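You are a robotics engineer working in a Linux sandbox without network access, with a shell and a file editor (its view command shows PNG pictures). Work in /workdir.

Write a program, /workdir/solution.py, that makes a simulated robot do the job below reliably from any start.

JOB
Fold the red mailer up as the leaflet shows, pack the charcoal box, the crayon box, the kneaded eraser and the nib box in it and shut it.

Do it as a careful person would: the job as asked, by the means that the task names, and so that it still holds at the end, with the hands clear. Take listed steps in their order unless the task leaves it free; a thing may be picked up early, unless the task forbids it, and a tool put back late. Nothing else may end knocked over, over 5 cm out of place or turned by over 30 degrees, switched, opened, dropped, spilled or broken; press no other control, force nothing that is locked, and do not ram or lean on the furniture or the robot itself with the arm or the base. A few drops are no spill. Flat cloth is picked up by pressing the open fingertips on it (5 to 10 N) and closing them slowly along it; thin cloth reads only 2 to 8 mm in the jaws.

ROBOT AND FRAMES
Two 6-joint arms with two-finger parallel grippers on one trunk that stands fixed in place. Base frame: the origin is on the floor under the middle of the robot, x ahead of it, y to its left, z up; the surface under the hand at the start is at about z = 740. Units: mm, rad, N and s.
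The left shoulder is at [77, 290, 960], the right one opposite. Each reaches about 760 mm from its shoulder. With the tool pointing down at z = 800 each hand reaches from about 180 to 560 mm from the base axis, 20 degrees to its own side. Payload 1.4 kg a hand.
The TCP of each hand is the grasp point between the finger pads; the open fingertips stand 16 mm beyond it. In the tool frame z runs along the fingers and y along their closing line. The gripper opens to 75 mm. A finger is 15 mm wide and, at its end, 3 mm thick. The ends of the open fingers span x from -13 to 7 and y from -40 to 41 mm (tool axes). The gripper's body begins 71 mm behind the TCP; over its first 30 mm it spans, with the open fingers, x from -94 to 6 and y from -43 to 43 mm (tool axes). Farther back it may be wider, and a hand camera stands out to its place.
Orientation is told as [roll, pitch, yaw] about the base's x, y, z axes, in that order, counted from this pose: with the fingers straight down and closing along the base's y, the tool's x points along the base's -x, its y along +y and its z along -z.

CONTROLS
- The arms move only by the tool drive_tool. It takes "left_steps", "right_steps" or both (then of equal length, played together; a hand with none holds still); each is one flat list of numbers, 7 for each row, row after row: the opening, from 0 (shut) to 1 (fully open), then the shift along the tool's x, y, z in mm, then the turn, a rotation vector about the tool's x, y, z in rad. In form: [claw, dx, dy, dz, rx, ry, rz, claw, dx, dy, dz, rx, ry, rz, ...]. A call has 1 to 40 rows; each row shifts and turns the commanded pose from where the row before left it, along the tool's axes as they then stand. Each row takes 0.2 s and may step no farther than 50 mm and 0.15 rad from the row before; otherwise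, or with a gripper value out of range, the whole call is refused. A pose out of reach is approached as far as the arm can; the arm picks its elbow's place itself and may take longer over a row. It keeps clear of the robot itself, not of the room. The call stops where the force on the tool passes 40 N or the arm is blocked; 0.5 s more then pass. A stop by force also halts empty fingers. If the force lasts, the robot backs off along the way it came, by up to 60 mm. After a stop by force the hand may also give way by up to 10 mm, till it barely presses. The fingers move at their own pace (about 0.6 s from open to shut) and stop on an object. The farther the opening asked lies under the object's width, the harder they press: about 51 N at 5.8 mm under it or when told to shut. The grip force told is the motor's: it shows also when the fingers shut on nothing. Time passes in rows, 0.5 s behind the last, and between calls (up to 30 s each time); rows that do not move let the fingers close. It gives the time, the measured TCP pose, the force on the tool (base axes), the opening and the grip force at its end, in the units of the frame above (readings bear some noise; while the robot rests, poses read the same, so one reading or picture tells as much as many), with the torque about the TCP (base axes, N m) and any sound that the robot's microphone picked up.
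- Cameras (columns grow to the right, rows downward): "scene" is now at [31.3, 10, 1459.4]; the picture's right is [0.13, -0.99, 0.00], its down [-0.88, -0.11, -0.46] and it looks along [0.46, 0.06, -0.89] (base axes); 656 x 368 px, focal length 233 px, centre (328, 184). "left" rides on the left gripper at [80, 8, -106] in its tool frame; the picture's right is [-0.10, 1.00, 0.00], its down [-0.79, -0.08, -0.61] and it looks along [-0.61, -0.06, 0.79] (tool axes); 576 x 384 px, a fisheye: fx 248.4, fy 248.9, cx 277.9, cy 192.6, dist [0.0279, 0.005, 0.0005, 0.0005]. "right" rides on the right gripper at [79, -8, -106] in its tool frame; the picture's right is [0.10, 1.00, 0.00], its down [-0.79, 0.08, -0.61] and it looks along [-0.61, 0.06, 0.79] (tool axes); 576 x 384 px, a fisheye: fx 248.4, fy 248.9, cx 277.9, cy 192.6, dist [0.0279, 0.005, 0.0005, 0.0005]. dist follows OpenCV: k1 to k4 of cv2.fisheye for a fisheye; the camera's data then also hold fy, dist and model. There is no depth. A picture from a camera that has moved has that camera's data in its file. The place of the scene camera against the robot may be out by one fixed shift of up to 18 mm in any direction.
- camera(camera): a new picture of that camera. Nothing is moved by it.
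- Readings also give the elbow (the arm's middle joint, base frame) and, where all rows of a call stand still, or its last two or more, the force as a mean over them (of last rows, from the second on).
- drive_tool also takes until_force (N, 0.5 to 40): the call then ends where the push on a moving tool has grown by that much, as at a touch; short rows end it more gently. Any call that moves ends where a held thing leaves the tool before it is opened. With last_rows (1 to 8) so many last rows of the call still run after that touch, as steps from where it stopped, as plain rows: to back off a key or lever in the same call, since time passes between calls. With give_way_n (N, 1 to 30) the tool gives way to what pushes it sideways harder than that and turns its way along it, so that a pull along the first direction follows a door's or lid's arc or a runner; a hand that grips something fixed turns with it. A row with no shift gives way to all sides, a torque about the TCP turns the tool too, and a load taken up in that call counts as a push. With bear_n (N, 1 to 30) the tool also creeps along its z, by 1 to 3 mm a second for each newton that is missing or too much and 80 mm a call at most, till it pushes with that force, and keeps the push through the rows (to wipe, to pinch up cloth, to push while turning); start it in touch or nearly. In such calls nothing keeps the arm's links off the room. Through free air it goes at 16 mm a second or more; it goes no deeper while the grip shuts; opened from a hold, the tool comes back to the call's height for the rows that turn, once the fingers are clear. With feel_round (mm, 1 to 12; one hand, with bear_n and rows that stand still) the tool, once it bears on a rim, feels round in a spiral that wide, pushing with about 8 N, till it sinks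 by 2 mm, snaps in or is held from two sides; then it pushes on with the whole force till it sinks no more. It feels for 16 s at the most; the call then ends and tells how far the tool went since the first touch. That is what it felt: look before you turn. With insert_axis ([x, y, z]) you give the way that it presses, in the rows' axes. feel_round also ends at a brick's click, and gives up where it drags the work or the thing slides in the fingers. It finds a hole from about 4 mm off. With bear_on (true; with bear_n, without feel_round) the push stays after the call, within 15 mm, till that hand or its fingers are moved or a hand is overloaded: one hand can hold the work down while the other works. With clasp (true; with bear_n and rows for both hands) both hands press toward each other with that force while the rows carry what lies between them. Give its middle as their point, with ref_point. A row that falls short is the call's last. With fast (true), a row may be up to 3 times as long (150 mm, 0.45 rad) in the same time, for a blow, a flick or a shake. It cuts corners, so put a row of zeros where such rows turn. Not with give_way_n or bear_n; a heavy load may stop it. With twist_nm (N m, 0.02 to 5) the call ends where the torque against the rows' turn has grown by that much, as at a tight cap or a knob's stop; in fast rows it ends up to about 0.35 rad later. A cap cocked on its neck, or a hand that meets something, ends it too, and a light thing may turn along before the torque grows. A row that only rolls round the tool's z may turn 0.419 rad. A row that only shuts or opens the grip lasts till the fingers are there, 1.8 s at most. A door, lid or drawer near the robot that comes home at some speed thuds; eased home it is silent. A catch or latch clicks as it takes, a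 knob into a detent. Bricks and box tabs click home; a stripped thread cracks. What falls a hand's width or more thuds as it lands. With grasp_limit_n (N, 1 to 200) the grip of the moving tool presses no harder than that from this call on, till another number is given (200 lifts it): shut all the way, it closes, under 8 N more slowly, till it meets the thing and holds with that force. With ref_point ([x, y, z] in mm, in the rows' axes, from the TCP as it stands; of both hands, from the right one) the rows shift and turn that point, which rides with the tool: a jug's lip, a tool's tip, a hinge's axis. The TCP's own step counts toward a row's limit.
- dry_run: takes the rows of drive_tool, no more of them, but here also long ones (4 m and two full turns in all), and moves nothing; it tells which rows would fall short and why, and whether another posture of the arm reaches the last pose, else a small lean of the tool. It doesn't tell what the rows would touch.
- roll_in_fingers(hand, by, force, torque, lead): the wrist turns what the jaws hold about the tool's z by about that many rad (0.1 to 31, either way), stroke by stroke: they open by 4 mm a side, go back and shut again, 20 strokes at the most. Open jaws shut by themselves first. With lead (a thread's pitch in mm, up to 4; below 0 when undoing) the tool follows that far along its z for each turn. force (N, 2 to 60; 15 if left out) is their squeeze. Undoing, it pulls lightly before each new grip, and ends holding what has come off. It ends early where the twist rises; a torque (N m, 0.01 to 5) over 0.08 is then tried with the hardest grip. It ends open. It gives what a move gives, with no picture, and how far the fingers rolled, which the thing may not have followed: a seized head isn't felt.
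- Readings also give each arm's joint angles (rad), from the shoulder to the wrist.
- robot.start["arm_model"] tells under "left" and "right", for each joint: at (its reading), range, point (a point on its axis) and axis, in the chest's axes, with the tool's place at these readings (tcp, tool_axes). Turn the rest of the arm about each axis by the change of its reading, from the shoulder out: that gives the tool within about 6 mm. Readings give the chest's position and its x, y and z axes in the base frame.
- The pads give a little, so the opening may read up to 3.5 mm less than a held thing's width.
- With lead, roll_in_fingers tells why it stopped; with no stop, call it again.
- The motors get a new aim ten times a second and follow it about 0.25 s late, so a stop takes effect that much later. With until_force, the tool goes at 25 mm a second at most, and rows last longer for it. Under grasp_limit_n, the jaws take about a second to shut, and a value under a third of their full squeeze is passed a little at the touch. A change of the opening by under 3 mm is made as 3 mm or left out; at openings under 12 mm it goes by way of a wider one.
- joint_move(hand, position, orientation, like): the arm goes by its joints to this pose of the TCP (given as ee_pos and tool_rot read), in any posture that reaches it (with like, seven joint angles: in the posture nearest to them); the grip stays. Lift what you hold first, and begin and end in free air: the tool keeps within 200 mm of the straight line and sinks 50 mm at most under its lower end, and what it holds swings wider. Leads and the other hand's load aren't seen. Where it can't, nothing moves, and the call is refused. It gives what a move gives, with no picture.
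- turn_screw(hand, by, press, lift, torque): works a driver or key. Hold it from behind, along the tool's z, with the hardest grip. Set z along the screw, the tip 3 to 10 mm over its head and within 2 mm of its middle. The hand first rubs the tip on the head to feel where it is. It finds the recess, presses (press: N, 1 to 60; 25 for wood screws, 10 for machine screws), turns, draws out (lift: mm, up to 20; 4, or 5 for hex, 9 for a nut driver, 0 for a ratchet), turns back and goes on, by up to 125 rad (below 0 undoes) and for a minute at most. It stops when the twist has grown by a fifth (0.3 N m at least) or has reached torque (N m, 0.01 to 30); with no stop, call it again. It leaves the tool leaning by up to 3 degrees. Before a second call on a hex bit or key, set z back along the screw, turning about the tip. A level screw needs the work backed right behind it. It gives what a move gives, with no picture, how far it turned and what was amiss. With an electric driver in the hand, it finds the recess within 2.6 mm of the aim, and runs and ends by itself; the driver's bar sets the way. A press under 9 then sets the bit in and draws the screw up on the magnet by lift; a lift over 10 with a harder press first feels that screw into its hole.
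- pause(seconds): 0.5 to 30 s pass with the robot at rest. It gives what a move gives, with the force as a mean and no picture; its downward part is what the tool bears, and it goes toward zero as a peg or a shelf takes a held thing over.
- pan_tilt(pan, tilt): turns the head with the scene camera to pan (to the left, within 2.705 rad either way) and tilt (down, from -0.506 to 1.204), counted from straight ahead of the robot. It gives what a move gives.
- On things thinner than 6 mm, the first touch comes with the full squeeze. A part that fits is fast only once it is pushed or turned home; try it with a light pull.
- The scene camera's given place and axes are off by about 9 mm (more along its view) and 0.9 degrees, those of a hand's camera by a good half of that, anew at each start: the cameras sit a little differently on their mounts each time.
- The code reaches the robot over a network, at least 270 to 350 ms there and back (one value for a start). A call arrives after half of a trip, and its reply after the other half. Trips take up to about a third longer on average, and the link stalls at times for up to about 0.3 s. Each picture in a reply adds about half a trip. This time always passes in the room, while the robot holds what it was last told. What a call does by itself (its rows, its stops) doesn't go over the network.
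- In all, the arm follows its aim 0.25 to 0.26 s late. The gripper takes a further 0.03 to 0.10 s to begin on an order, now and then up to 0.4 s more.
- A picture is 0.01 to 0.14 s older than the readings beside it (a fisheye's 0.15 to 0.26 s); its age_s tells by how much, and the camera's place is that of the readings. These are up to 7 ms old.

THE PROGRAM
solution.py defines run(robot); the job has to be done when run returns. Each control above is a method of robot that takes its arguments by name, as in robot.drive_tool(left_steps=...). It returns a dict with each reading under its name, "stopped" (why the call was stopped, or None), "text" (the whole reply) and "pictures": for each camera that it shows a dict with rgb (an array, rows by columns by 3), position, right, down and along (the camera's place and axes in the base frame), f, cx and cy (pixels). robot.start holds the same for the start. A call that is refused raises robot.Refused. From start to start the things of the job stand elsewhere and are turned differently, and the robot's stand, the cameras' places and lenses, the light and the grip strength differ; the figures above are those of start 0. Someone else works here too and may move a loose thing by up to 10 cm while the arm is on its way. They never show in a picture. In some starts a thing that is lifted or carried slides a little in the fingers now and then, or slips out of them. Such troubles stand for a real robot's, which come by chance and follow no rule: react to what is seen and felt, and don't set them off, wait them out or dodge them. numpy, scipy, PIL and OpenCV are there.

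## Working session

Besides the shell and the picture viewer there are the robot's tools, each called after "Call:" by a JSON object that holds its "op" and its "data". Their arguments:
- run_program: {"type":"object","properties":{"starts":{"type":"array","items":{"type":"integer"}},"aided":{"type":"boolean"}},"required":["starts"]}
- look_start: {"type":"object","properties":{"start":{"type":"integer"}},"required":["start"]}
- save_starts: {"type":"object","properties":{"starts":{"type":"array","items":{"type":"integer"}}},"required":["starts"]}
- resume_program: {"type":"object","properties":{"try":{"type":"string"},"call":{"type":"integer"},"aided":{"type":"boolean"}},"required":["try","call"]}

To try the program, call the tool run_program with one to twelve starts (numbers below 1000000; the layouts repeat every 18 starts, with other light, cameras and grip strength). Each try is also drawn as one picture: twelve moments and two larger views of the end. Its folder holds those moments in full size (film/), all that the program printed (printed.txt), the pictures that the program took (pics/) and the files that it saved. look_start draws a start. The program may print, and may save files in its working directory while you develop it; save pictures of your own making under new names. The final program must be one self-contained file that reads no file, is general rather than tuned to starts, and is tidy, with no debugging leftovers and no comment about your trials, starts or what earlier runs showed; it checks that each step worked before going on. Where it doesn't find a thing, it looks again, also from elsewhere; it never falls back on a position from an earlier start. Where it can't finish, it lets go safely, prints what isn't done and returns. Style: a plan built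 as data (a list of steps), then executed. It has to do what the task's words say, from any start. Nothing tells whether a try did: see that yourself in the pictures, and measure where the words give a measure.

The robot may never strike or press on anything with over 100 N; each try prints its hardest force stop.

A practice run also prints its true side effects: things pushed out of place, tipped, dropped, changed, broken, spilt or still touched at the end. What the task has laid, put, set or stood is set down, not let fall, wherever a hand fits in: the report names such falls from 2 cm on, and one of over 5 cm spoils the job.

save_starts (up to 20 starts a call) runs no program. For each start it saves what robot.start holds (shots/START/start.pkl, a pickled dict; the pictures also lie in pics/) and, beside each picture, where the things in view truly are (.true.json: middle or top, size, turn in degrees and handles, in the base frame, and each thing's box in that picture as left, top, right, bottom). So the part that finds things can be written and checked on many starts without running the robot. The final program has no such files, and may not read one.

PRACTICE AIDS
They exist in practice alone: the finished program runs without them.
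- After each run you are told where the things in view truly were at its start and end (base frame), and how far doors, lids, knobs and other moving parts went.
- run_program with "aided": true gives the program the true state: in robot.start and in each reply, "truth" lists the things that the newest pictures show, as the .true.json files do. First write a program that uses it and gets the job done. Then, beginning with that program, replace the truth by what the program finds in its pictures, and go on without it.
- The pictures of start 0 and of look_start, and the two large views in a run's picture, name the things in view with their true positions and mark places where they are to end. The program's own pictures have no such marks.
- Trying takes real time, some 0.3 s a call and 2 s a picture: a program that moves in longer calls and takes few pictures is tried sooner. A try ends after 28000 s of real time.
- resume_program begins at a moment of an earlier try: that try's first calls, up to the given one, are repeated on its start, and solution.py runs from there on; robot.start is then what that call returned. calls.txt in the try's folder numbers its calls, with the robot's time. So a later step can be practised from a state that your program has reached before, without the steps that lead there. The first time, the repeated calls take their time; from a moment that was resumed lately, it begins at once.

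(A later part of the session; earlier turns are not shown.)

```bash
cd /workdir && cat src/sides.py src/m6.py src/model.py
```

```text
HOLD_DEPTH, CARRY_ANGLE = 24.0, 72.0
WORKER, TAG = {-1: 'left', 1: 'right'}, {-1: ' L', 1: ' R'}


def leaning(s, outward, frontward):
    """Tool axes with the camera toward the box's front, the wrist leaned toward side s and toward the front."""
    return tool(swung(EZ, s * EX, outward), -EY, frontward)


def carry(job, grip, path):
    """Pinches the front wall and slides the box along a path by it."""
    pinch(job, grip, HOLD_DEPTH)
    way = grip.way(CARRY_ANGLE, HOLD_DEPTH).but(EZ)
    job.move({grip.hand: [way.carried(box) for box in [job.box] + path]}, 14)
    job.box = path[-1]


def turn_round(job):
    path = slide(job.box, job.facing(), 1.0)

    def reach(grip):
        return np.cumprod([grip.ease(box, [job.angles['front'], CARRY_ANGLE]) > 0.2 for box in [job.box] + path]).sum() - 1
    grip = easiest((reach(g) - g.lean / 100, g) for g in grips('front'))
    job.home(*[hand for hand in HANDS if hand != grip.hand])
    carry(job, grip, path[:reach(grip)])
    let_go(job, grip, job.angles['front'], HOLD_DEPTH)
    job.home(grip.hand)


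def holding(s):
    return Grip(WORKER[-s], 'front', (-s * 60, -51.6), 52.1, s, 36)


def hold_front(job, s):
    """The other hand takes the front wall, sets the box straight and bears down on the upright wall."""
    grip = holding(s)
    carry(job, grip, slide(job.box, job.facing(), 1.0))
    job.go(grip.hand, grip.way(CARRY_ANGLE, HOLD_DEPTH, press=6),
           grip.way(83, HOLD_DEPTH, press=12, torque=100), speed=6)
    job.rests['front'], job.angles['front'] = job.angles['front'], 83


def fold_ear(job, s, wall):
    hand, name, back = WORKER[s], wall + ' ear' + TAG[s], wall == 'back'

    def way(angle, share=1.0, radius=31.0):
        t = back * np.interp(angle, (20, 100), (0, 1))
        T = frames({**job.angles, name: angle, 'back': (1 - t) * job.angles['back'] + t * 90})[name]
        return Way(tool(swung(EZ, -EY, 4 * back + 20 * t), -s * EX, -30),
                   apply(T, (s * (94.8 + radius), 75 if back else -75, -4)), 0,
                   share * (55 / radius * T[:3, 2] - 1.5 * t * EZ), CORNER)
    start = way(job.angles[name] - 22, 0)
    job.travel({hand: [start.but([s * 25, 0, 45]), start]}, 70)
    job.go(hand, *[way(angle) for angle in np.linspace(job.angles[name] + 15, 143, 8)], *[way(143)] * 12, speed=8)
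    job.angles[name] = 143
    job.note('ear', hand)
    job.angles[name] = 82
    job.go(hand, way(115, 0.5), way(90, 0.1), way(60, 0), way(60, 0).but([s * 25, 0, 45]), speed=10)


def release_front(job, s):
    grip = holding(s)
    job.angles['front'] = job.rests['front']
    job.go(grip.hand, grip.way(job.angles['front'], HOLD_DEPTH, press=4), speed=6)
    let_go(job, grip, job.angles['front'], HOLD_DEPTH)


def side_way(s, outer, roll, radius, opening, outward, share=1.0):
    """The finger on the inner half of a side wall that is raised and rolled by these angles."""
    tag = TAG[s]
    T = frames({'outer' + tag: outer, 'top' + tag: roll / 2, 'inner' + tag: roll / 2})['inner' + tag]
    at = apply(T, (s * (158.2 + radius), np.interp(outer, (60, 90), (-20, -10)), -CARD / 2))
    R = leaning(s, outward, np.interp(outer, (25, 70), (0, 38)))
    point = fingertip(R, -s * EX, opening, 2.5) if radius < 50 else fingertip(R, -s * EX, opening, 4.5) - 18 * EZ
    return Way(R, at, opening, share * 110 / radius * (T[:3, 2] + s * T[:3, 0] * (roll > 110)), point)


def raise_side(job, s):
    """Tips the box to get a finger under a side wall, and folds that up."""
    hand, holder = WORKER[s], WORKER[-s]
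    under = side_way(s, 6, 7, 50, 0, 45, 0)
    job.travel({hand: [under.but([s * 32, 0, 50]), under.but([s * 32, 0, 8])]}, 70)
    held, crease = job.goal(holder), pose(None, -s * 98.2 * EX)
    tipped = held.free().carried(crease @ pose(turn(-s * 0.125 * EY)) @ inv(crease))
    job.move({hand: [under.but(s * 32 * EX)] * 3 + [under], holder: [held.free(), tipped]}, 5, job.box)
    job.move({hand: [side_way(s, 14, 14, 50, 0, 45, 0.3)], holder: [held.free(), held]}, 5, job.box)
    job.go(hand, *[side_way(s, *k) for k in ((30, 20, 50, 0, 45, 0.5), (47, 22, 34, 0, 35, 0.4), (66, 22, 35, 0, 15, 0.4),
                                             (88, 24, 36, 10, 0, 0.5))], speed=9)
    job.angles['outer' + TAG[s]] = 90
    job.note('up', hand)


def roll_in(job, s):
    hand, tag = WORKER[s], TAG[s]
    job.go(WORKER[-s], holding(s).way(88, HOLD_DEPTH, press=12, torque=100))
    for k in ((90, 60, 37, 45, 0), (90, 95, 37, 54, 0), (90, 125, 37, 50, 0), (90, 150, 37, 38, 0), (90, 168, 37, 26, 0)):
        job.go(hand, side_way(s, *k), speed=5)
        job.angles.update({'outer' + tag: k[0], 'top' + tag: k[1] / 2, 'inner' + tag: k[1] / 2})
        job.note(str(k[:2]), hand)
    astride = Way(leaning(s, 0, 38), (s * 94.7, -10, 16), 0, -3 * EZ, CORNER)
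    job.go(hand, *[astride.but(opening=16)] * 2, speed=3, grasp_limit_n=25)
    job.angles.update({'top' + tag: 90, 'inner' + tag: 90})
    job.note('16', hand)
    job.go(hand, *[astride] * 4)
    job.note('shut', hand)
    job.go(hand, astride.free(), *[astride.free(opening=36)] * 2, astride.free([0, -25, 60], opening=36), grasp_limit_n=200)
def main(job):
    s,hand,other=1,'right','left'
    W=lambda z,w,F=0,o=0,fx=0:Way(leaning(s,o,30),(s*94.7,-20,z),w,(fx,0,-F),CORNER)
    def rep(t): job.note(t,hand);print('    ',[job.ang.get(k) for k in('outer R','top R','inner R','back','front')])
    job.go(hand,W(12,18),W(12,18),W(32,18),W(32,18),speed=5);rep('up')
    job.go(hand,*[W(32,0)]*6,W(32,0,5),grasp_limit_n=10);rep('shut')
    g=holding(s);R=g.tool(90)
    P=lambda x,y,z,w=0:Way(R,(-s*x,y,z),w,point=CORNER)
    job.go(other,g.way(88,24),g.way(88,24,30),g.way(88,24,30),g.way(88,-20,30),P(165,-30,95),P(165,90,95),P(115,90,95));rep('left')
    job.go(other,P(115,45,95),speed=5);job.note('pushed',other,other,'scene');rep('pushed')
    job.go(hand,W(30,0,10),speed=3);rep('10')
    job.go(hand,W(24,0,18),W(18,0,18),W(18,0,18),speed=3);rep('slid')
    z=job.where(hand,CORNER)[2] if not hasattr(job,'mock') else 15
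    job.go(hand,W(z,0),W(z,20),W(z,20));rep('open')
    job.go(other,P(115,85,95),speed=5);rep('free')
TABLE, CARD = 740.0, 3.0


def mirrored(half):
    return half + [(-x, y) for x, y in half[::-1]]


def blank():
    """The mailer's panels, flat: name -> parent, point on the crease, crease axis, outline."""
    panels = {
        'floor': (None, (0, 0), EX, mirrored([(98.2, -51.6), (98.2, 51.6)])),
        'front': ('floor', (0, -51.6), -EX,
                  mirrored([(4, -93.6), (9, -97.5), (10.5, -103.7), (94.8, -103.7), (94.8, -51.6)])),
        'back': ('floor', (0, 51.6), EX, mirrored([(94.8, 51.6), (94.8, 104.5)])),
        'lid': ('back', (0, 104.5), EX, mirrored([(86.9, 104.5), (86.9, 203.8)])),
        'tuck': ('lid', (0, 203.8), EX,
                 mirrored([(82.3, 203.8), (81.6, 232.0), (77.5, 241.0), (69.5, 247.3), (60.0, 249.4)])),
    }
    ear = [(94.8, 54.7), (138.0, 54.7), (141.5, 58.0), (141.5, 85.9), (115.4, 100.8), (94.8, 101.5)]
    for tag, s in (('L', -1), ('R', 1)):
        for name, parent, crease, outline in (
                ('front ear', 'front', 94.8, [(x, -y) for x, y in ear[::-1]]),
                ('back ear', 'back', 94.8, ear),
                ('outer', 'floor', 98.2, [(98.2, -52.6), (151.2, -52.6), (151.2, 52.6), (98.2, 52.6)]),
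                ('top', 'outer ' + tag, 151.2, [(151.2, -48.8), (158.2, -48.6), (158.2, 48.6), (151.2, 48.8)]),
                ('inner', 'top ' + tag, 158.2, [(158.2, -48.6), (207.9, -45.5), (207.9, 45.5), (158.2, 48.6)]),
                ('wing', 'lid', 86.9, [(86.9, 107.5), (99.3, 109.6), (113.4, 121.4), (130.0, 147.4),
                                       (130.0, 181.0), (86.9, 196.4)])):
            panels[name + ' ' + tag] = (parent, (s * crease, 0), -s * EY, [(s * x, y) for x, y in outline[::s]])
    return {name: (parent, np.array([*at, 0.0]), axis, np.array([(x, y, 0.0) for x, y in outline]))
            for name, (parent, at, axis, outline) in panels.items()}


PANELS = blank()


def frames(angles):
    """Each panel's flat coordinates -> the box's axes (origin on the table), for crease angles in degrees."""
    out = {}
    for name, (parent, at, axis, _) in PANELS.items():
        if parent is None:
            out[name] = pose(None, (0, 0, CARD / 2))
        else:
            R = turn(axis * np.radians(angles.get(name, 0.0)))
            out[name] = out[parent] @ pose(R, at - R @ at)
    return out


def on_table(x, y, yaw):
    return pose(turn(yaw * EZ), (x, y, TABLE))


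def place_of(T):
    return np.array([T[0, 3], T[1, 3], np.arctan2(T[1, 0], T[0, 0])])


def along_outline(outline, step, margin):
    """Points along a panel's outline, and the outline's direction at each."""
    points, ways = [], []
    for a, b in zip(outline, np.roll(outline, -1, 0)):
        length = np.linalg.norm(b - a)
        if length > 2 * margin:
            t = np.linspace(margin, length - margin, int(length / step) + 2)
            points.append(a + t[:, None] * (b - a) / length)
            ways.append(np.tile((b - a) / length, (len(t), 1)))
    return np.vstack(points), np.vstack(ways)


def flat_edges():
    """Points on the cut edge of the flat blank's upper face, and the edge's direction."""
    points, ways = [np.vstack(x) for x in zip(*[along_outline(p[3], 5.0, 3.0) for p in PANELS.values()])]
    beyond = points + 5.0 * np.cross(ways, EZ)
    free = np.array([all(cv2.pointPolygonTest(p[3][:, :2].astype(np.float32), (float(x), float(y)), True) < -3.5
                         for p in PANELS.values()) for x, y, _ in beyond])
    return points[free] + CARD * EZ, ways[free]


FLAT_EDGES = flat_edges()
```

```bash
cd /workdir && cat src/walls.py src/items.py src/dev.py src/devjob.py src/shape.py src/m5.py
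```

```text
DRAG_SPOTS = [np.array([s * x, y, CARD]) for s in (-1, 1)
              for x, y in ((116, -74), (116, 76), (126, 0), (183, 0), (106, 160), (45, 226), (60, -80))]
DRAG_PRESS, TABLE_GRIP = 8.0, 0.55


def best_drag(job, path):
    """Two spots on small panels, one for each hand, by which the blank can be slid farthest along a path."""
    options = []
    for a, b, lean in product(DRAG_SPOTS, DRAG_SPOTS, (10, 32)):
        if np.linalg.norm(a - b) < 220:
            continue
        ways = {hand: Way(tool(EZ, unit(np.cross(EZ, a - b)), lean), at, 0, point=CORNER)
                for hand, at in zip(HANDS, (a, b))}
        count, least = -1, 0.4
        for box in [job.box] + path:
            room = min(ease(hand, box @ way.pose) for hand, way in ways.items())
            if room < 0.15 or apply(box, [a, b])[:, 0].min() < job.near or (box[:3, :3] @ unit(a - b))[1] < 0.5:
                break
            count, least = count + 1, min(least, room)
        if count > 0:
            options.append((count + least + np.linalg.norm(a - b) / 400 - lean / 300, (ways, path[:count])))
    return easiest(options)


def drag(job, goal):
    """Slides the flat blank toward a goal under the fingertips of both hands."""
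    ways, path = best_drag(job, slide(job.box, goal))
    job.travel({hand: [way.but(50 * EZ), way.but(10 * EZ)] for hand, way in ways.items()}, 60)
    paths = {}
    for hand, way in ways.items():
        stops = [way.but(force=-DRAG_PRESS * EZ).carried(box) for box in [job.box] + path]
        pulls = [TABLE_GRIP * DRAG_PRESS * (b.at - a.at) / max(5.0, np.linalg.norm(b.at - a.at))
                 for a, b in zip(stops, stops[1:])]
        paths[hand] = ([stops[0].free(z * EZ) for z in (6, 2, -2)] + [stops[0]]
                       + [stop.but(force=stop.force + pull) for stop, pull in zip(stops, pulls[:1] + pulls)]
                       + [stops[-1], stops[-1].free(), stops[-1].free(8 * EZ), stops[-1].free(60 * EZ)])
    job.move(paths, 14)
    job.box = path[-1]


def pry(job, grip):
    """Tips a flat flap up by its edge while the other finger bears on the card beyond its crease."""
    hand, wide, shut = grip.hand, grip.length + 22, grip.length - 2
    anchor = fingertip(grip.tool(90), -grip.out, grip.length + 11)

    def way(angle, opening, press=0.0, torque=0.0, push=0.0):
        return Way(grip.tool(angle), grip.hinge - 11 * grip.out + EZ, opening, -press * EZ - push * grip.out, anchor,
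                   torque * grip.axis)
    job.travel({hand: [way(86.5, wide).but(50 * EZ), way(86.5, wide).but(10 * EZ)]}, 50)
    job.go(hand, way(86.5, wide).but(-3 * EZ), way(86.5, wide, 22, -300), speed=3)
    job.go(hand, *[way(86.5, shut, 22, -300, 3.5)] * 2, grasp_limit_n=16)
    job.go(hand, *[way(angle, shut, 22, min(160, 12 * (angle - 90)), 3.5)
                   for angle in (*range(88, 112, 2), 120, 127)], speed=3)
    job.note('pry', hand)
    job.bent(grip.name, 42)
    last = job.goal(hand).but(opening=70)
    job.go(hand, last, last.free(), last.free(10 * EZ), last.free(60 * EZ, R=grip.tool(100)), speed=10,
           grasp_limit_n=200)


def take(job, grip):
    """Slips one finger under a flap that stands a little off the table and pinches it."""
    hand, R = grip.hand, grip.tool(42)
    edge = grip.hinge + grip.length * grip.along(job.angles[grip.name])
    depth = (edge[2] - 4.5) / grip.along(42)[2] + 2

    def way(shift, opening):
        return Way(R, edge - (depth - 2) * grip.along(42) + shift, opening, point=fingertip(R, grip.out, opening))
    job.travel({hand: [way(22 * grip.out + 50 * EZ, 22), way(22 * grip.out + 8 * EZ, 22)]}, 50)
    job.go(hand, way(22 * grip.out, 22), way(-3 * grip.out, 22), *[way(-3 * grip.out + EZ, 9)] * 3,
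           *[way(3 * EZ, 0)] * 3, *[grip.way(42, depth)] * 2, speed=4)
    return depth


def pinched(job, hand):
    return 1.0 < job.arms[hand].width < 5.0


def let_go(job, grip, angle, depth):
    job.go(grip.hand, grip.way(angle, depth), *[grip.way(angle, depth, 30)] * 2, speed=8)
    job.go(grip.hand, grip.way(angle, -35, 30))


def pinch(job, grip, depth, height=90.0):
    """Takes a flap that stands clear of the table."""
    angle = job.angles[grip.name]
    job.travel({grip.hand: [grip.way(angle, -30, 32), grip.way(angle, -5, 32)]}, height)
    job.go(grip.hand, grip.way(angle, depth, 32), *[grip.way(angle, depth)] * 3, speed=7)


def front_grip(job):
    return easiest((min(0.4, g.ease_to_take(job.box), g.ease(job.box, (45, 90, 130), 22)) - g.lean / 300, g)
                   for g in grips('front', ['right']))


def pry_front(job):
    pry(job, front_grip(job))


def pry_tuck(job):
    pry(job, easiest((min(0.4, g.ease_to_take(job.box)) - g.lean / 300 - abs(g.hinge[0]) / 1000, g)
                     for g in grips('tuck', ['left'])))


def lid_point(angle, radius, x=0.0):
    """A point on the outer face of the back wall and lid while they stand in one plane."""
    return np.array([x, 51.6, CARD / 2]) + radius * swung(EY, EZ, angle) - CARD / 2 * swung(EY, EZ, angle + 90)


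def raise_back(job):
    nearer = -np.sign(job.box[0, 0]) * EX

    def way(angle, radius, slope, share=1.0):
        R = tool(swung(EY, EZ, slope), nearer, 15)
        return Way(R, lid_point(angle, radius), 0, share * 210 / radius * swung(EY, EZ, angle + 90),
                   fingertip(R, -EY, 0, 2.5))
    job.hold_down('right', tool(swung(-EY, EZ, 43), nearer, 15), (0, -33), 20)
    under = way(0, 215, 45, 0).but(5 * EZ)
    job.travel({'left': [under.but(50 * EZ), under.but(8 * EZ)]}, 50)
    job.go('left', under, under.but(-30 * EY), way(8, 170, 45), speed=5)
    job.go('left', way(25, 160, 42), way(45, 150, 42), way(65, 125, 45), way(85, 90, 50), way(102, 65, 50),
           way(80, 55, 45, 0.3), way(45, 55, 42, 0), way(70, 45, 42, 0), speed=14)
    job.go('left', way(90, 45, 46, 0.7), way(110, 45, 52), way(128, 45, 56), way(145, 44, 60, 2),
           way(164, 42, 64, 2.8), speed=6)
    job.robot.pause(seconds=12)
    job.note('164', 'left')
    job.bent('back', 146)
    job.go('left', way(145, 44, 60, 0.7), way(125, 44, 54, 0.3), way(100, 44, 50, 0), way(70, 45, 45, 0),
           way(35, 90, 45, 0), speed=10)
    job.let_up('right', 80 * swung(-EY, EZ, 50))


def raise_front(job):
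    grip = front_grip(job)
    depth = take(job, grip)
    if pinched(job, grip.hand):
        job.go(grip.hand, *[grip.way(angle, depth, press=2, torque=200) for angle in (60, 80, 97)], speed=6)
        job.robot.pause(seconds=4)
        job.note('97', grip.hand, grip.hand, 'scene')
        job.go(grip.hand, grip.way(76, depth), speed=6)
        job.bent('front', 100)
    let_go(job, grip, 52, depth)
ITEMS = {'charcoal box': (82.0, 32.0), 'kneaded eraser': (42.0, 32.0), 'nib box': (52.0, 26.0),
         'crayon box': (70.0, 30.0)}
ITEM_HEIGHT, ITEM_SQUEEZE, PACK_LEAN = 16.0, 6.0, 38.0
PADS = np.array([2.0, 0.0, 11.0])


def footprint(name, margin=0.0):
    x, y = np.array(ITEMS[name]) / 2 + margin
    return block((-x, 0, x), (-y, 0, y), [0])


def gap_to(name, place, points):
    """How far the nearest of some points is from an item."""
    half = np.r_[ITEMS[name], ITEM_HEIGHT] / 2
    return np.linalg.norm(np.maximum(np.abs(apply(inv(place), points) - half * EZ) - half, 0), axis=-1).min()


def grasps(job, name, place, leans, stretch=False):
    """Ways to hold an item, in its own axes, as (merit, hand, way); with stretch, also awkward ones."""
    length, width = ITEMS[name]
    sides = [(s * EX, width, length) for s in (-1, 1)] + [(s * EY, length, width) for s in (-1, 1) if stretch]
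    for hand, (camera, span, depth), lean, near in product(HANDS, sides, leans, (0, 1) if stretch else (0,)):
        way = Way(tool(EZ, camera, lean), 9.5 * EZ + near * (depth / 2 - 7) * camera, min(75.0, span + 22), point=PADS)
        tips = apply(place @ way.pose, TIP + block((-8, 8), (-way.opening / 2 - 3, way.opening / 2 + 3), [0]))
        if span < 72 and all(gap_to(other, at, tips) > 3 for other, at in job.items.items() if other != name):
            room = min(ease(hand, place @ way.but(z * EZ).pose) for z in (0, 35))
            yield min(room, 0.1 if span > 60 or near or lean > 48 else 0.4 if span > width else 0.5), hand, way


def packable(job, name, place):
    return max((room for room, _, _ in grasps(job, name, place, [PACK_LEAN])), default=-1.0)


def in_the_way(job, name, place, margin):
    """Whether an item there lies where the blank will sweep or the hands will work."""
    corners = apply(place, footprint(name, margin))
    middles = np.array([apply(box, MIDDLE) for box in slide(job.box, job.sideways())])
    return (np.linalg.norm(corners[:, None] - middles, axis=2).min() < 228
            or ((corners[:, 0] < middles[-1, 0] + 45) & (np.abs(corners[:, 1] + 35) < 305)).any())


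def parking_spot(job, name, hand, way):
    options, start = [], job.items[name][:3, 3]
    for x, y in product(np.arange(job.near + 30, job.far - 60, 20), np.arange(-400, job.leftmost + 1, 20)):
        for yaw in np.radians([0, -30 * np.sign(y)]) if y * SIDE[hand] > 200 else ():
            spot = on_table(x, y, yaw + np.pi * (way.R[0, 0] > 0.5))
            if in_the_way(job, name, spot, 10) or any(gap_to(other, at, apply(spot, footprint(name))) < 35
                                                      for other, at in job.items.items() if other != name):
                continue
            room = min(ease(hand, spot @ way.pose), packable(job, name, spot), 0.35)
            options.append((room - np.linalg.norm(spot[:3, 3] - start) / 3000, spot))
    return easiest(options)


def pick(job, name, hand, way, lift):
    """Takes an item off the table, after a look at it from just above; tells whether it is held."""
    for _ in range(3):
        was = job.items[name]
        job.travel({hand: [way.but(45 * EZ, opening=75)]}, job.clear_height(), was)
        job.find(name, hand)
        if np.abs(apply(was, footprint(name)) - apply(job.items[name], footprint(name))).max() < 15:
            break
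    place = job.items[name]
    job.go(hand, way.but(22 * EZ), way, way, speed=10, frame=place)
    job.go(hand, *[way.but(opening=0)] * 6, frame=place, grasp_limit_n=ITEM_SQUEEZE)
    job.go(hand, way.but(lift * EZ, opening=0), speed=15, frame=place)
    return holds(job, hand)


def holds(job, hand):
    return job.arms[hand].width > 18


def set_down(job, hand, way, place, spare, away):
    job.go(hand, way.but(6 * EZ, opening=0), way.but(-EZ, opening=0), way.but(-EZ, opening=0), speed=6, frame=place)
    opened = way.but(opening=job.arms[hand].width + spare)
    job.go(hand, opened, opened, opened.but(0.25 * away), opened.but(away), speed=15, frame=place, grasp_limit_n=200)


def park(job, name):
    hand, way = easiest([(merit * (1 - abs(way.R[2, 0] + 0.5) / 10), (hand, way))
                         for merit, hand, way in grasps(job, name, job.items[name], (0, 20, 35, 45, 51), True)], 0.0)
    spot = parking_spot(job, name, hand, way)
    if pick(job, name, hand, way, 22):
        job.travel({hand: [way.but(22 * EZ, opening=0)]}, 0, spot)
        job.items[name] = spot
    set_down(job, hand, way, job.items[name], 22, 50 * EZ)
import pickle as _pk


class Logged:
    def __init__(self, robot):
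        self.r = robot; self.start = robot.start; self.Refused = robot.Refused
        self.log = [('start', {}, self._slim(robot.start))]; self.notes = []; self.states = {}

    def _slim(self, r):
        r = dict(r)
        r['pictures'] = {c: {k: v for k, v in p.items() if k != 'rgb'} for c, p in r.get('pictures', {}).items()}
        return r

    def __getattr__(self, name):
        def f(**kw):
            try:
                r = getattr(self.r, name)(**kw)
            except self.Refused as e:
                self.log.append((name, kw, {'refused': str(e), 'pictures': {}}))
                raise
            self.log.append((name, kw, self._slim(r)))
            return r
        return f

    def note(self, *a):
        self.notes.append((len(self.log) - 1,) + a)

    def dump(self):
        _pk.dump((self.log, self.notes), open('log.pkl', 'wb')); _pk.dump(self.states, open('states.pkl', 'wb'))


_out = open('out.txt', 'w')


def print(*a, end='\n'):
    _out.write(' '.join(str(x) for x in a) + end); _out.flush()
np.set_printoptions(suppress=True, linewidth=200)
SHORT={'front wall':'front','back wall':'back','lid':'lid','lid tuck flap':'tuck','tuck flap':'tuck'}
for _t,_n in (('L','left'),('R','right')):
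    SHORT.update({_n+' '+k:v+' '+_t for k,v in {'front ear':'front ear','back ear':'back ear','outer wall':'outer','wall top':'top','inner wall':'inner','lid wing':'wing'}.items()})
class Dev(Job):
    def __init__(s,robot):
        Job.__init__(s,robot); s.r=robot
        for h in HANDS: s.arms[h].flaws=np.array(CAL[h]); s.arms[h].rest(s.arms[h].width if s.arms[h].width>15 else 0)
        s.off=on_table(*PLACE)@inv(on_table(377,3,np.radians(-87))); s.true=s.box=on_table(*PLACE); s.ang={}; s.things={}
        s.far,s.near,s.leftmost=725,307,350
        s.items={n:s.off@on_table(x,y,np.radians(a)) for n,(x,y,a) in zip(ITEMS,((542,316,-117),(378,283,107),(585,-254,97),(357,-305,-44)))}
        robot.job=s
        if RESUME:
            st=_pk.loads(RESUME)
            for h,d in st.pop('arms').items(): d['goal']=Way(*d['goal']);s.arms[h].__dict__.update(d)
            s.__dict__.update(st)
    def state(s):
        st={k:v for k,v in s.__dict__.items() if k in('box','angles','rests','items','far','near','leftmost','ang','carrying','true','packed','head','holder')}
        st['arms']={h:dict(a.__dict__,goal=(a.goal.R,a.goal.at,a.goal.opening,a.goal.force,a.goal.point,a.goal.torque)) for h,a in s.arms.items()}
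        return _pk.dumps(st)
    def find(s,name,h):
        if hasattr(s,'mock'): return
        print('%3d'%(FIRST+len(s.r.log)-1),'find',name,end='');s.peek(h);print((place_of(inv(s.items[name])@s.things[name])*[1,1,57.3]).round(0));s.items[name]=s.things[name]
    def move(s,*a,**k):
        n=len(s.heard)
        try: Job.move(s,*a,**k)
        finally:
            ex=[l for l in s.heard[n:].split('\n') if l and not l.startswith(('left_','right_','left joints','right joints','chest','head','time'))]
            if ex: print('TEXT',ex)
            if not hasattr(s,'mock'): s.r.states[FIRST+len(s.r.log)-1]=s.state()
    def peek(s,*cams):
        old=dict(s.ang)
        for c in cams:
            for t in s.r.camera(camera=c)['truth']:
                if t['name']=='red mailer':
                    s.true=s.off@on_table(*t['centre'][:2],np.radians(t['yaw'])); s.m=t
                elif 'now' in t: s.ang[SHORT.get(t['name'][11:],t['name'][11:])]=t['now']
                elif 'centre' in t and 'yaw' in t: s.things[t['name']]=s.off@on_table(*t['centre'][:2],np.radians(t['yaw']))
        print('  | box',(place_of(inv(s.box)@s.true)*[1,1,57.3]).round(0),'z',s.m['centre'][2]-741,'tilt',s.m['tilt'],{k:v for k,v in s.ang.items() if abs(v-old.get(k,0))>1.6})
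    def note(s,tag,h,*cams):
        a=s.arms[h];g=s.goal(h)
        print('%3d'%(FIRST+len(s.r.log)-1),tag,h[0],s.where(h,g.point).round(1),'goal',g.at.round(1),'F',(s.box[:3,:3].T@a.felt(g.point)).round(1),'w',a.width,end='')
        s.peek(*(cams or [h]))
    def look(s,*cams):
        print('%3d'%(FIRST+len(s.r.log)-1),'look',end='');s.peek(*(cams or ('scene','left','right')))
        s.items.update({k:v for k,v in s.things.items() if k in ITEMS}); s.box=s.true; s.angles.update({k:v for k,v in s.ang.items() if k in PANELS}); s.r.states[FIRST+len(s.r.log)-1]=s.state()
def run(robot):
    robot=Logged(robot)
    try: main(Dev(robot))
    except Exception:
        import traceback;print(traceback.format_exc()[-700:])
    finally: robot.dump()
def block(xs, ys, zs):
    return np.array([(x, y, z) for x in xs for y in ys for z in zs], float)


def rod(a, b, radius):
    u = unit(np.cross(b - a, [0.3, 0.5, 0.1]))
    v = np.cross(unit(b - a), u)
    return np.array([end + radius * (np.cos(t) * u + np.sin(t) * v)
                     for end in (a, b) for t in np.arange(8) * np.pi / 4])


def hand_parts(hand, width):
    """The hand as the corners of convex parts, in tool axes."""
    cuts = [(16, -6, 7, 2.5), (0, -17, 7.5, 4), (-24, -38, 9, 10), (-36, -55, 9.5, 15), (-47, -94, 10, 20),
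            (-64, -94, 10, 24)]
    parts = [np.vstack([block((x0, x1), (s * width / 2, s * (width / 2 + thick)), [z]) for z, x0, x1, thick in pair])
             for s in (-1, 1) for pair in zip(cuts, cuts[1:])]
    y = 8 * SIDE[hand]
    return parts + [block((-94, 10), (-43, 43), (-82, -55)), block((-94, -70), (-18, 18), (-112, -82)),
                    rod(np.array([-44, 0, -82]), np.array([-44, 0, -195]), 31),
                    block((-20, 72), (y - 8, y + 8), (-126, -114)), block((68, 100), (y - 15, y + 15), (-136, -104))]


def arm_parts(hand, T, width):
    """The hand, wrist and arm as convex parts in the base frame."""
    _, axes, at = chain(hand, joints(hand, T)[0])
    out = SIDE[hand] * axes[4]
    return [apply(T, part) for part in hand_parts(hand, width)] + [
        rod(at[4] + 25 * out, at[4] + 90 * out, 32), rod(at[3] - 36 * axes[3], at[3] + 36 * axes[3], 36),
        rod(at[3], at[4] + 60 * out, 30), rod(at[2], at[3], 45), rod(at[1], at[2], 45)]
def main(job):
    hold_front(job,1);job.look('left','scene')
    for w in ('front','back'): fold_ear(job,1,w);job.look('right')
    raise_side(job,1);job.look('scene','right');roll_in(job,1);job.look()
```

```bash
cd /workdir && cat src/kin.py src/cam.py src/calib.py; cat tools/check.py tools/mock.py tools/res.py
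```

```text
import re
from itertools import product

import numpy as np
import cv2
from scipy.ndimage import gaussian_filter1d
from scipy.spatial.transform import Rotation as Rot

HANDS = ('left', 'right')
SIDE = {'left': 1.0, 'right': -1.0}
DOWN = np.diag([-1.0, 1.0, -1.0])
EX, EY, EZ = np.eye(3)
UPPER, FORE, FORE_BEND, WRIST, PALM, CRANK = 264.0, 252.2, 0.2402, 74.0, 166.3, 44.0
Q_LOW = np.array([-2.58, -1.53, 0.04, -1.53, 0.04, -2.05])
Q_HIGH = np.array([3.01, 2.05, 3.05, 1.53, 3.10, 2.05])


def unit(v):
    v = np.asarray(v, float)
    return v / np.linalg.norm(v)


def turn(v):
    return cv2.Rodrigues(np.asarray(v, float))[0]


def rotvec(R):
    return Rot.from_matrix(R).as_rotvec()


def pose(R=None, p=(0, 0, 0)):
    T = np.eye(4)
    if R is not None:
        T[:3, :3] = R
    T[:3, 3] = p
    return T


def inv(T):
    return pose(T[:3, :3].T, -T[:3, :3].T @ T[:3, 3])


def apply(T, points):
    return np.asarray(points, float) @ T[:3, :3].T + T[:3, 3]


def read_pose(reply, hand):
    return pose(Rot.from_euler('xyz', reply[hand + '_tool_rot']).as_matrix() @ DOWN, reply[hand + '_ee_pos'])


def chain(hand, q):
    """Tool pose, joint axes and points on them for six joint angles."""
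    s = SIDE[hand]
    out = np.array([np.cos(q[0]), -s * np.sin(q[0]), 0.0])
    n = np.array([-out[1], out[0], 0.0])

    def way(a):
        return np.sin(a) * out + np.cos(a) * EZ
    foot = np.array([60.0, 300.0 * s, 960.0])
    shoulder = foot + 20.0 * out
    elbow = shoulder + UPPER * way(q[1])
    wrist = elbow + FORE * way(q[1] + q[2] - FORE_BEND)
    pitch = q[1] + q[2] + q[3]
    d, a = way(pitch), way(pitch - np.pi / 2)
    knuckle = wrist + WRIST * d
    R = turn(s * a * (q[4] - np.pi / 2)) @ np.column_stack([-a, n, d]) @ turn(-s * q[5] * EZ)
    T = pose(R, knuckle + PALM * R[:, 2] + CRANK * R[:, 0])
    axes = np.array([-s * EZ, n, n, n, s * a, -s * R[:, 2]])
    return T, axes, np.array([foot, shoulder, elbow, wrist, knuckle, knuckle])


def forward(hand, q):
    return chain(hand, q)[0]


def jacobian(hand, q):
    T, axes, points = chain(hand, q)
    return np.vstack([np.cross(axes, T[:3, 3] - points).T, axes.T])


def joints(hand, T):
    """Joint angles for a tool pose and how far (rad) they are from the nearest limit."""
    s = SIDE[hand]
    R = T[:3, :3]
    k = T[:3, 3] - PALM * R[:, 2] - CRANK * R[:, 0] - np.array([60.0, 300.0 * s, 960.0])
    out = unit([k[0], k[1], 0.0])
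    n = np.array([-out[1], out[0], 0.0])
    pitch = np.arctan2(R[:, 2] @ out, R[2, 2]) % (2 * np.pi)
    d = np.sin(pitch) * out + np.cos(pitch) * EZ
    a = -np.cos(pitch) * out + np.sin(pitch) * EZ
    swing = np.arcsin(np.clip(R[:, 2] @ n, -1, 1))
    rest = (turn(a * swing) @ np.column_stack([-a, n, d])).T @ R
    w = k - WRIST * d - 20.0 * out
    r = np.linalg.norm(w)
    c = (r * r - UPPER ** 2 - FORE ** 2) / (2 * UPPER * FORE)
    bend = np.arccos(np.clip(c, -1, 1))
    q1 = np.arctan2(w @ out, w[2]) - np.arctan2(FORE * np.sin(bend), UPPER + FORE * np.cos(bend))
    q2 = bend + FORE_BEND
    q = np.array([-s * np.arctan2(out[1], out[0]), q1, q2, pitch - q1 - q2,
                  np.pi / 2 + s * swing, -s * np.arctan2(rest[1, 0], rest[0, 0])])
    return q, min((q - Q_LOW).min(), (Q_HIGH - q).min(), (UPPER + FORE - 8.0 - r) / 200.0)
def camera_pose(picture):
    u, _, vt = np.linalg.svd(np.column_stack([picture['right'], picture['down'], picture['along']]))
    return pose(u @ vt, picture['position'])


def project(picture, p):
    """Pixels of points that are given in the camera's own axes."""
    r = np.maximum(np.hypot(p[..., 0], p[..., 1]), 1e-9)
    if 'dist' in picture:
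        t = np.arctan2(r, p[..., 2])
        k, t2 = picture['dist'], t * t
        scale = t * (1 + t2 * (k[0] + t2 * (k[1] + t2 * (k[2] + t2 * k[3])))) / r
    else:
        scale = 1.0 / np.maximum(p[..., 2], 1e-3)
    return np.stack([picture['cx'] - 0.5 + picture['f'] * scale * p[..., 0],
                     picture['cy'] - 0.5 + picture.get('fy', picture['f']) * scale * p[..., 1]], -1)


def rays(picture, pixels):
    """Unit directions, in the camera's own axes, of pixels."""
    pixels = np.asarray(pixels, float)
    x = (pixels[..., 0] + 0.5 - picture['cx']) / picture['f']
    y = (pixels[..., 1] + 0.5 - picture['cy']) / picture.get('fy', picture['f'])
    d = np.maximum(np.hypot(x, y), 1e-9)
    if 'dist' in picture:
        t, k = d.copy(), picture['dist']
        for _ in range(8):
            t2 = t * t
            t = d / (1 + t2 * (k[0] + t2 * (k[1] + t2 * (k[2] + t2 * k[3]))))
    else:
        t = np.arctan(d)
    return np.stack([x / d * np.sin(t), y / d * np.sin(t), np.cos(t)], -1)
LINK_MASS = np.array([1.5, 1.0, 0.45, 0.4, 0.6])
STIFFNESS = np.array([80.0, 80.0, 80.0, 10.0, 10.0, 10.0])
FLAWS = {'zero': (np.zeros(6), [0.015, 0.012, 0.012, 0.04, 0.04, 0.02]),
         'sag': (0.053 / STIFFNESS, 0.012 / STIFFNESS),
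         'play': (np.array([2.2, 2.2, 2.2, 1.3, 1.3, 1.3]) * 1e-3, [6e-4] * 6),
         'stand': (np.zeros(6), [0.005, 0.005, 0.005, 6, 6, 3]),
         'mount': (np.zeros(6), [0.008, 0.008, 0.008, 4, 4, 4]),
         'lens': (np.zeros(3), [1.5, 1.5, 1.0])}
FLAW_MEAN, FLAW_SPREAD = [np.concatenate([v[i] for v in FLAWS.values()]) for i in (0, 1)]
FINGERTIPS = np.array([[2.0, -38.5, 16.0], [2.0, 38.5, 16.0]])


def twist(x):
    return pose(turn(x[:3]), x[3:6])


def gravity(hand, q):
    """The torque (N m) that the arm's own weight puts on each joint."""
    T, axes, at = chain(hand, q)
    centres = np.array([(at[1] + at[2]) / 2, (at[2] + at[3]) / 2, 0.2 * at[3] + 0.8 * at[4],
                        at[4] + 20 * T[:3, 2], at[4] + 75 * T[:3, 2] + 8 * T[:3, 0]])
    load = np.triu(np.ones((6, 5)), -1) * LINK_MASS
    lever = load @ centres - load.sum(1)[:, None] * at
    return 9.81e-3 * (axes[:, 1] * lever[:, 0] - axes[:, 0] * lever[:, 1])


def true_pose(hand, flaws, q, load):
    """Where the tool truly is when the motors read q and the joints bear this load."""
    middle = pose(None, (400, 0, TABLE))
    return (middle @ twist(flaws[18:24]) @ inv(middle)
            @ forward(hand, q + flaws[:6] + flaws[6:12] * load + flaws[12:18] * np.tanh(load / 0.05)))


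def with_lens(picture, lens):
    return dict(picture, cx=picture['cx'] + lens[0], cy=picture['cy'] + lens[1], f=picture['f'] + lens[2],
                fy=picture.get('fy', picture['f']) + lens[2])


def slopes(f, x, steps):
    r = f(x)
    return r, np.column_stack([(f(x + d) - r) / s for d, s in zip(np.diag(steps), steps)])


def sample(image, pixels, border=0):
    flat = np.asarray(pixels, np.float32).reshape(len(pixels), -1, 2)
    out = cv2.remap(image, flat, None, cv2.INTER_LINEAR, borderValue=border)
    return out.reshape(pixels.shape[:-1] + image.shape[2:])


def redness(picture):
    rgb = picture['rgb'].astype(np.float32)
    return rgb[..., 0] - (rgb[..., 1] + rgb[..., 2]) / 2


def red_mask(picture):
    r, g, b = cv2.split(cv2.GaussianBlur(picture['rgb'].astype(np.float32), (0, 0), 0.8))
    return (r > 1.45 * g + 6) & (r > 1.35 * b + 6) & (g - b < 0.2 * (r - b) + 4)


def edge_normals(picture, points, ways):
    pixels = project(picture, points)
    d = project(picture, points + 0.5 * ways) - pixels
    return pixels, np.column_stack([-d[:, 1], d[:, 0]]) / np.maximum(np.linalg.norm(d, axis=1), 1e-9)[:, None]


def find_edges(red, clear, pixels, normals, window):
    """For each pixel, the sharpest end of red along its outward normal, and whether there is one."""
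    t = np.arange(-window - 3, window + 3.1, 0.25)
    profile = sample(red, pixels[:, None] + t[None, :, None] * normals[:, None])
    fall = -4 * gaussian_filter1d(profile, 5, axis=1, order=1)[:, 12:-12]
    best = fall.argmax(1)
    found = pixels + (t[12:-12][best] - 0.25)[:, None] * normals
    good = (fall.max(1) > 6) & (best > 0) & (best < fall.shape[1] - 1)
    return found, good & (sample(clear, found) > 0.99) & (sample(clear, pixels) > 0.99)


def fit_flat(picture, clear, seen, windows):
    """Refines the flat blank's pose in a camera's axes; gives it with its weights, or None."""
    points, ways = FLAT_EDGES
    red = redness(picture)
    for window in windows:
        pixels, normals = edge_normals(picture, apply(seen, points), ways @ seen[:3, :3].T)
        found, good = find_edges(red, clear, pixels, normals, window)
        if good.sum() < 60:
            return None

        def miss(x):
            at = project(with_lens(picture, x[6:]), apply(twist(x) @ seen, points[good]))
            return ((at - found[good]) * normals[good]).sum(1)
        for _ in range(4):
            r, J = slopes(miss, np.zeros(9), [1e-5] * 3 + [1e-3] * 6)
            w = 1 / (1 + (r * 8 / window) ** 2)
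            H = (J.T * w) @ J
            seen = twist(-np.linalg.solve(H[:6, :6] + 1e-3 * np.eye(6), (J.T * w)[:6] @ r)) @ seen
    if (np.abs(r) < 1.0).sum() < max(60, 0.6 * good.sum()):
        return None
    spread = np.linalg.inv(H + 1e-6 * np.eye(9)) * 0.3 ** 2 + np.diag([1.1e-3] * 3 + [0.3] * 3 + [0.01] * 3) ** 2
    return seen, np.linalg.cholesky(np.linalg.inv(spread)).T


def calibrate(views, tips, places):
    """Fits both arms' flaws and the blank's places to the views of the flat blank and of the fingertips."""
    n = len(FLAW_MEAN)
    mean = np.concatenate([FLAW_MEAN, FLAW_MEAN] + list(places))
    spread = np.concatenate([FLAW_SPREAD, FLAW_SPREAD] + [[40, 40, 0.1]] * len(places))
    x = mean.copy()
    for round_ in range(4):
        H, g, misses = np.diag(spread ** -2.0), (x - mean) / spread ** 2, []
        for view in views:
            hand = view['hand']

            def miss(y):
                camera = true_pose(hand, y, view['q'], view['load']) @ twist(y[24:30]) @ view['mount']
                off = inv(camera) @ on_table(*y[n:]) @ inv(view['seen'])
                return view['weights'] @ np.r_[cv2.Rodrigues(off[:3, :3])[0].ravel(), off[:3, 3], y[30:33]]
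            at = np.r_[np.arange(n) + n * HANDS.index(hand), np.arange(3) + 2 * n + 3 * view['place']]
            r, J = slopes(miss, x[at], spread[at] * 1e-2)
            w = 1.0 if round_ < 2 else 1 / (1 + r @ r / 60)
            H[np.ix_(at, at)] += w * J.T @ J
            g[at] += w * J.T @ r
            misses.append(np.linalg.norm(r))
        for hand, (picture, mount, pixels) in tips.items():
            def miss(y):
                return (project(with_lens(picture, y[6:]), apply(inv(twist(y) @ mount), FINGERTIPS))
                        - pixels).ravel() / 0.5
            at = np.arange(24, 33) + n * HANDS.index(hand)
            r, J = slopes(miss, x[at], spread[at] * 1e-2)
            H[np.ix_(at, at)] += J.T @ J
            g[at] += J.T @ r
        x = x - np.linalg.solve(H, g)
    return dict(zip(HANDS, x[:2 * n].reshape(2, n))), list(x[2 * n:].reshape(-1, 3)), misses
import sys;sys.path.insert(0,'/workdir/tools')
from view import *
import traceback
os.chdir('/tmp');g={};exec(compile(open('/workdir/solution.py').read(),'/workdir/solution.py','exec'),g);g['print']=lambda *a,**k:None
m=Mock(g,1);x=g['Dev'](m);rows={h:[] for h in x.arms};x.mock=True
orig=g['Arm'].row;total=[0];shots=[]
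def row(a,w):
    r=orig(a,w);rows[a.hand].append((w.pose,w.opening,min(a.solve(w)[1],g['joints'](a.hand,a.command)[1]),a.command));return r
g['Arm'].row=row
def drive(**kw):
    n=max(map(len,rows.values()));best=(99,-1,-1);st=(99,-1,-1);low=(999,-1);room=9;far=0;total[0]+=n*.2+.9
    S=slabs(g,x.box,x.angles);names=list(S);card=((99,0,0),'')
    for k in list(range(0,n,3))+[n-1]:
        P={};C={}
        for h,a in x.arms.items():
            T,o,r,c=rows[h][k] if rows[h] else (a.goal.pose,a.goal.opening,9,a.command);C[h]=g['arm_parts'](h,c,o);P[h]=g['arm_parts'](h,T,o);room=min(room,r)
            if rows[h]:
                st=min(st,closest(P[h][:-1],[STAND],99),closest(C[h][:-1],[STAND],99));low=min([low]+[(p[:,2].min()-740,i) for i,p in enumerate(P[h]) if i not in(0,5,1,6)])
                Q=np.vstack(P[h]);far=max(far,(Q[:,0]-.15*(Q[:,2]-740)).max())
        card=min([card]+[(closest([p for i,p in enumerate(P[h]) if i not in(0,1,5,6)],list(S.values()),99),h+' row %d/%d'%(k,n)) for h in rows])
        best=min(best,closest(P['left'],P['right'],99),closest(C['left'],C['right'],99))
    m.n+=1
    if card[0][0]<(5 if card[0][1] in(0,3) else 14): print(m.n,'card',card[1],'%.0f'%card[0][0],[n for i,n in enumerate(NAMES) if i not in(0,1,5,6)][card[0][1]],names[card[0][2]],[s.name for s in traceback.extract_stack() if 'solution' in s.filename][1])
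    if best[0]<20 or st[0]<20 or low[0]<8 or room<.08 or far>x.far-10:
        f=[s for s in traceback.extract_stack() if 'solution' in s.filename and s.name not in('move','go','travel','main')]
        print(m.n,'/'.join(s.name+':%d'%s.lineno for s in f),[h for h in rows if rows[h]],'arms %.0f %s %s'%(best[0],NAMES[best[1]],NAMES[best[2]]),'stand %.0f %s'%(st[0],NAMES[st[1]]),'low %.0f %s'%(low[0],NAMES[low[1]]),'room %.2f'%room,'far %d'%(far-x.far))
    r={'text':'left_','stopped':None}
    for h,a in x.arms.items():
        T=g['forward'](h,a.aim);rows[h].clear()
        r.update({h+'_ee_pos':T[:3,3],h+'_tool_rot':g['Rot'].from_matrix(T[:3,:3]@g['DOWN']).as_euler('xyz'),h+'_grip_width':max(2,a.goal.opening),h+'_force':[0,0,0],h+'_grasp_force':0})
    m.log.append((0,0,r));return r
m.drive_tool=drive;m.pause=lambda **k:None
def note(tag,*a): shots.append((tag,x.box.copy(),dict(x.angles),{h:(a.goal.pose,a.goal.opening) for h,a in x.arms.items()}))
x.look=lambda *a:None;x.note=note
try: g['main'](x);print('ok',m.n,'calls %.0f s'%total[0])
except g['Trouble'] as e: print('call',m.n+1,e,{h:a.aim.round(2) for h,a in x.arms.items()},[s.name+':%d'%s.lineno for s in traceback.extract_tb(e.__traceback__)][1:-3])
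pickle.dump(shots,open('/tmp/shots.pkl','wb'))
from common import *
from scipy.spatial import ConvexHull
from scipy.optimize import nnls
NAMES=['f-0','f-1','f-2','f-3','f-4','f+0','f+1','f+2','f+3','f+4','body','block','cyl','stick','cam','m5','m4','l4','fore','upper']
def cdist(A,B,cut=40):
    g=np.maximum(np.maximum(A.min(0)-B.max(0),B.min(0)-A.max(0)),0)
    if np.linalg.norm(g)>cut: return np.linalg.norm(g)
    c=A.mean(0);M=np.zeros((5,len(A)+len(B)));M[:3]=np.vstack([A-c,c-B]).T;M[3,:len(A)]=1e4;M[4,len(A):]=1e4
    return nnls(M,np.array([0,0,0,1e4,1e4]),maxiter=2000)[1]
def closest(PA,PB,cut=40):
    best=(cut,-1,-1)
    la=np.array([p.min(0) for p in PA]);ha=np.array([p.max(0) for p in PA]);lb=np.array([p.min(0) for p in PB]);hb=np.array([p.max(0) for p in PB])
    g=np.linalg.norm(np.maximum(np.maximum(la[:,None]-hb[None],lb[None]-ha[:,None]),0),axis=2)
    for k in np.argsort(g.ravel()):
        i,j=divmod(k,len(PB))
        if g[i,j]>=best[0]: break
        d=cdist(PA[i],PB[j],1e9)
        if d<best[0]: best=(d,i,j)
    return best
STAND=np.array([(x,y,z) for x in(-150,150) for y in(-450,450) for z in(850,895)],float)
class Mock:
    Refused=RuntimeError
    def __init__(s,g,start):
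        s.g=g;s.start=pickle.load(open(f'/workdir/shots/{start}/start.pkl','rb'));s.x=None;s.n=0;s.log=[0]
import sys,pickle;sys.path.insert(0,'/workdir/tools')
from mont import rd
import os
st=None;n=0
if len(sys.argv)>2:
    n=int(sys.argv[2]);f=rd(sys.argv[1])+'/states.pkl'
    if os.path.exists(f): S=pickle.load(open(f,'rb'));st=S[max(k for k in S if k<=n)]
open('/workdir/src/res.py','w').write('RESUME=%r\nFIRST=%d\n'%(st,n))
```

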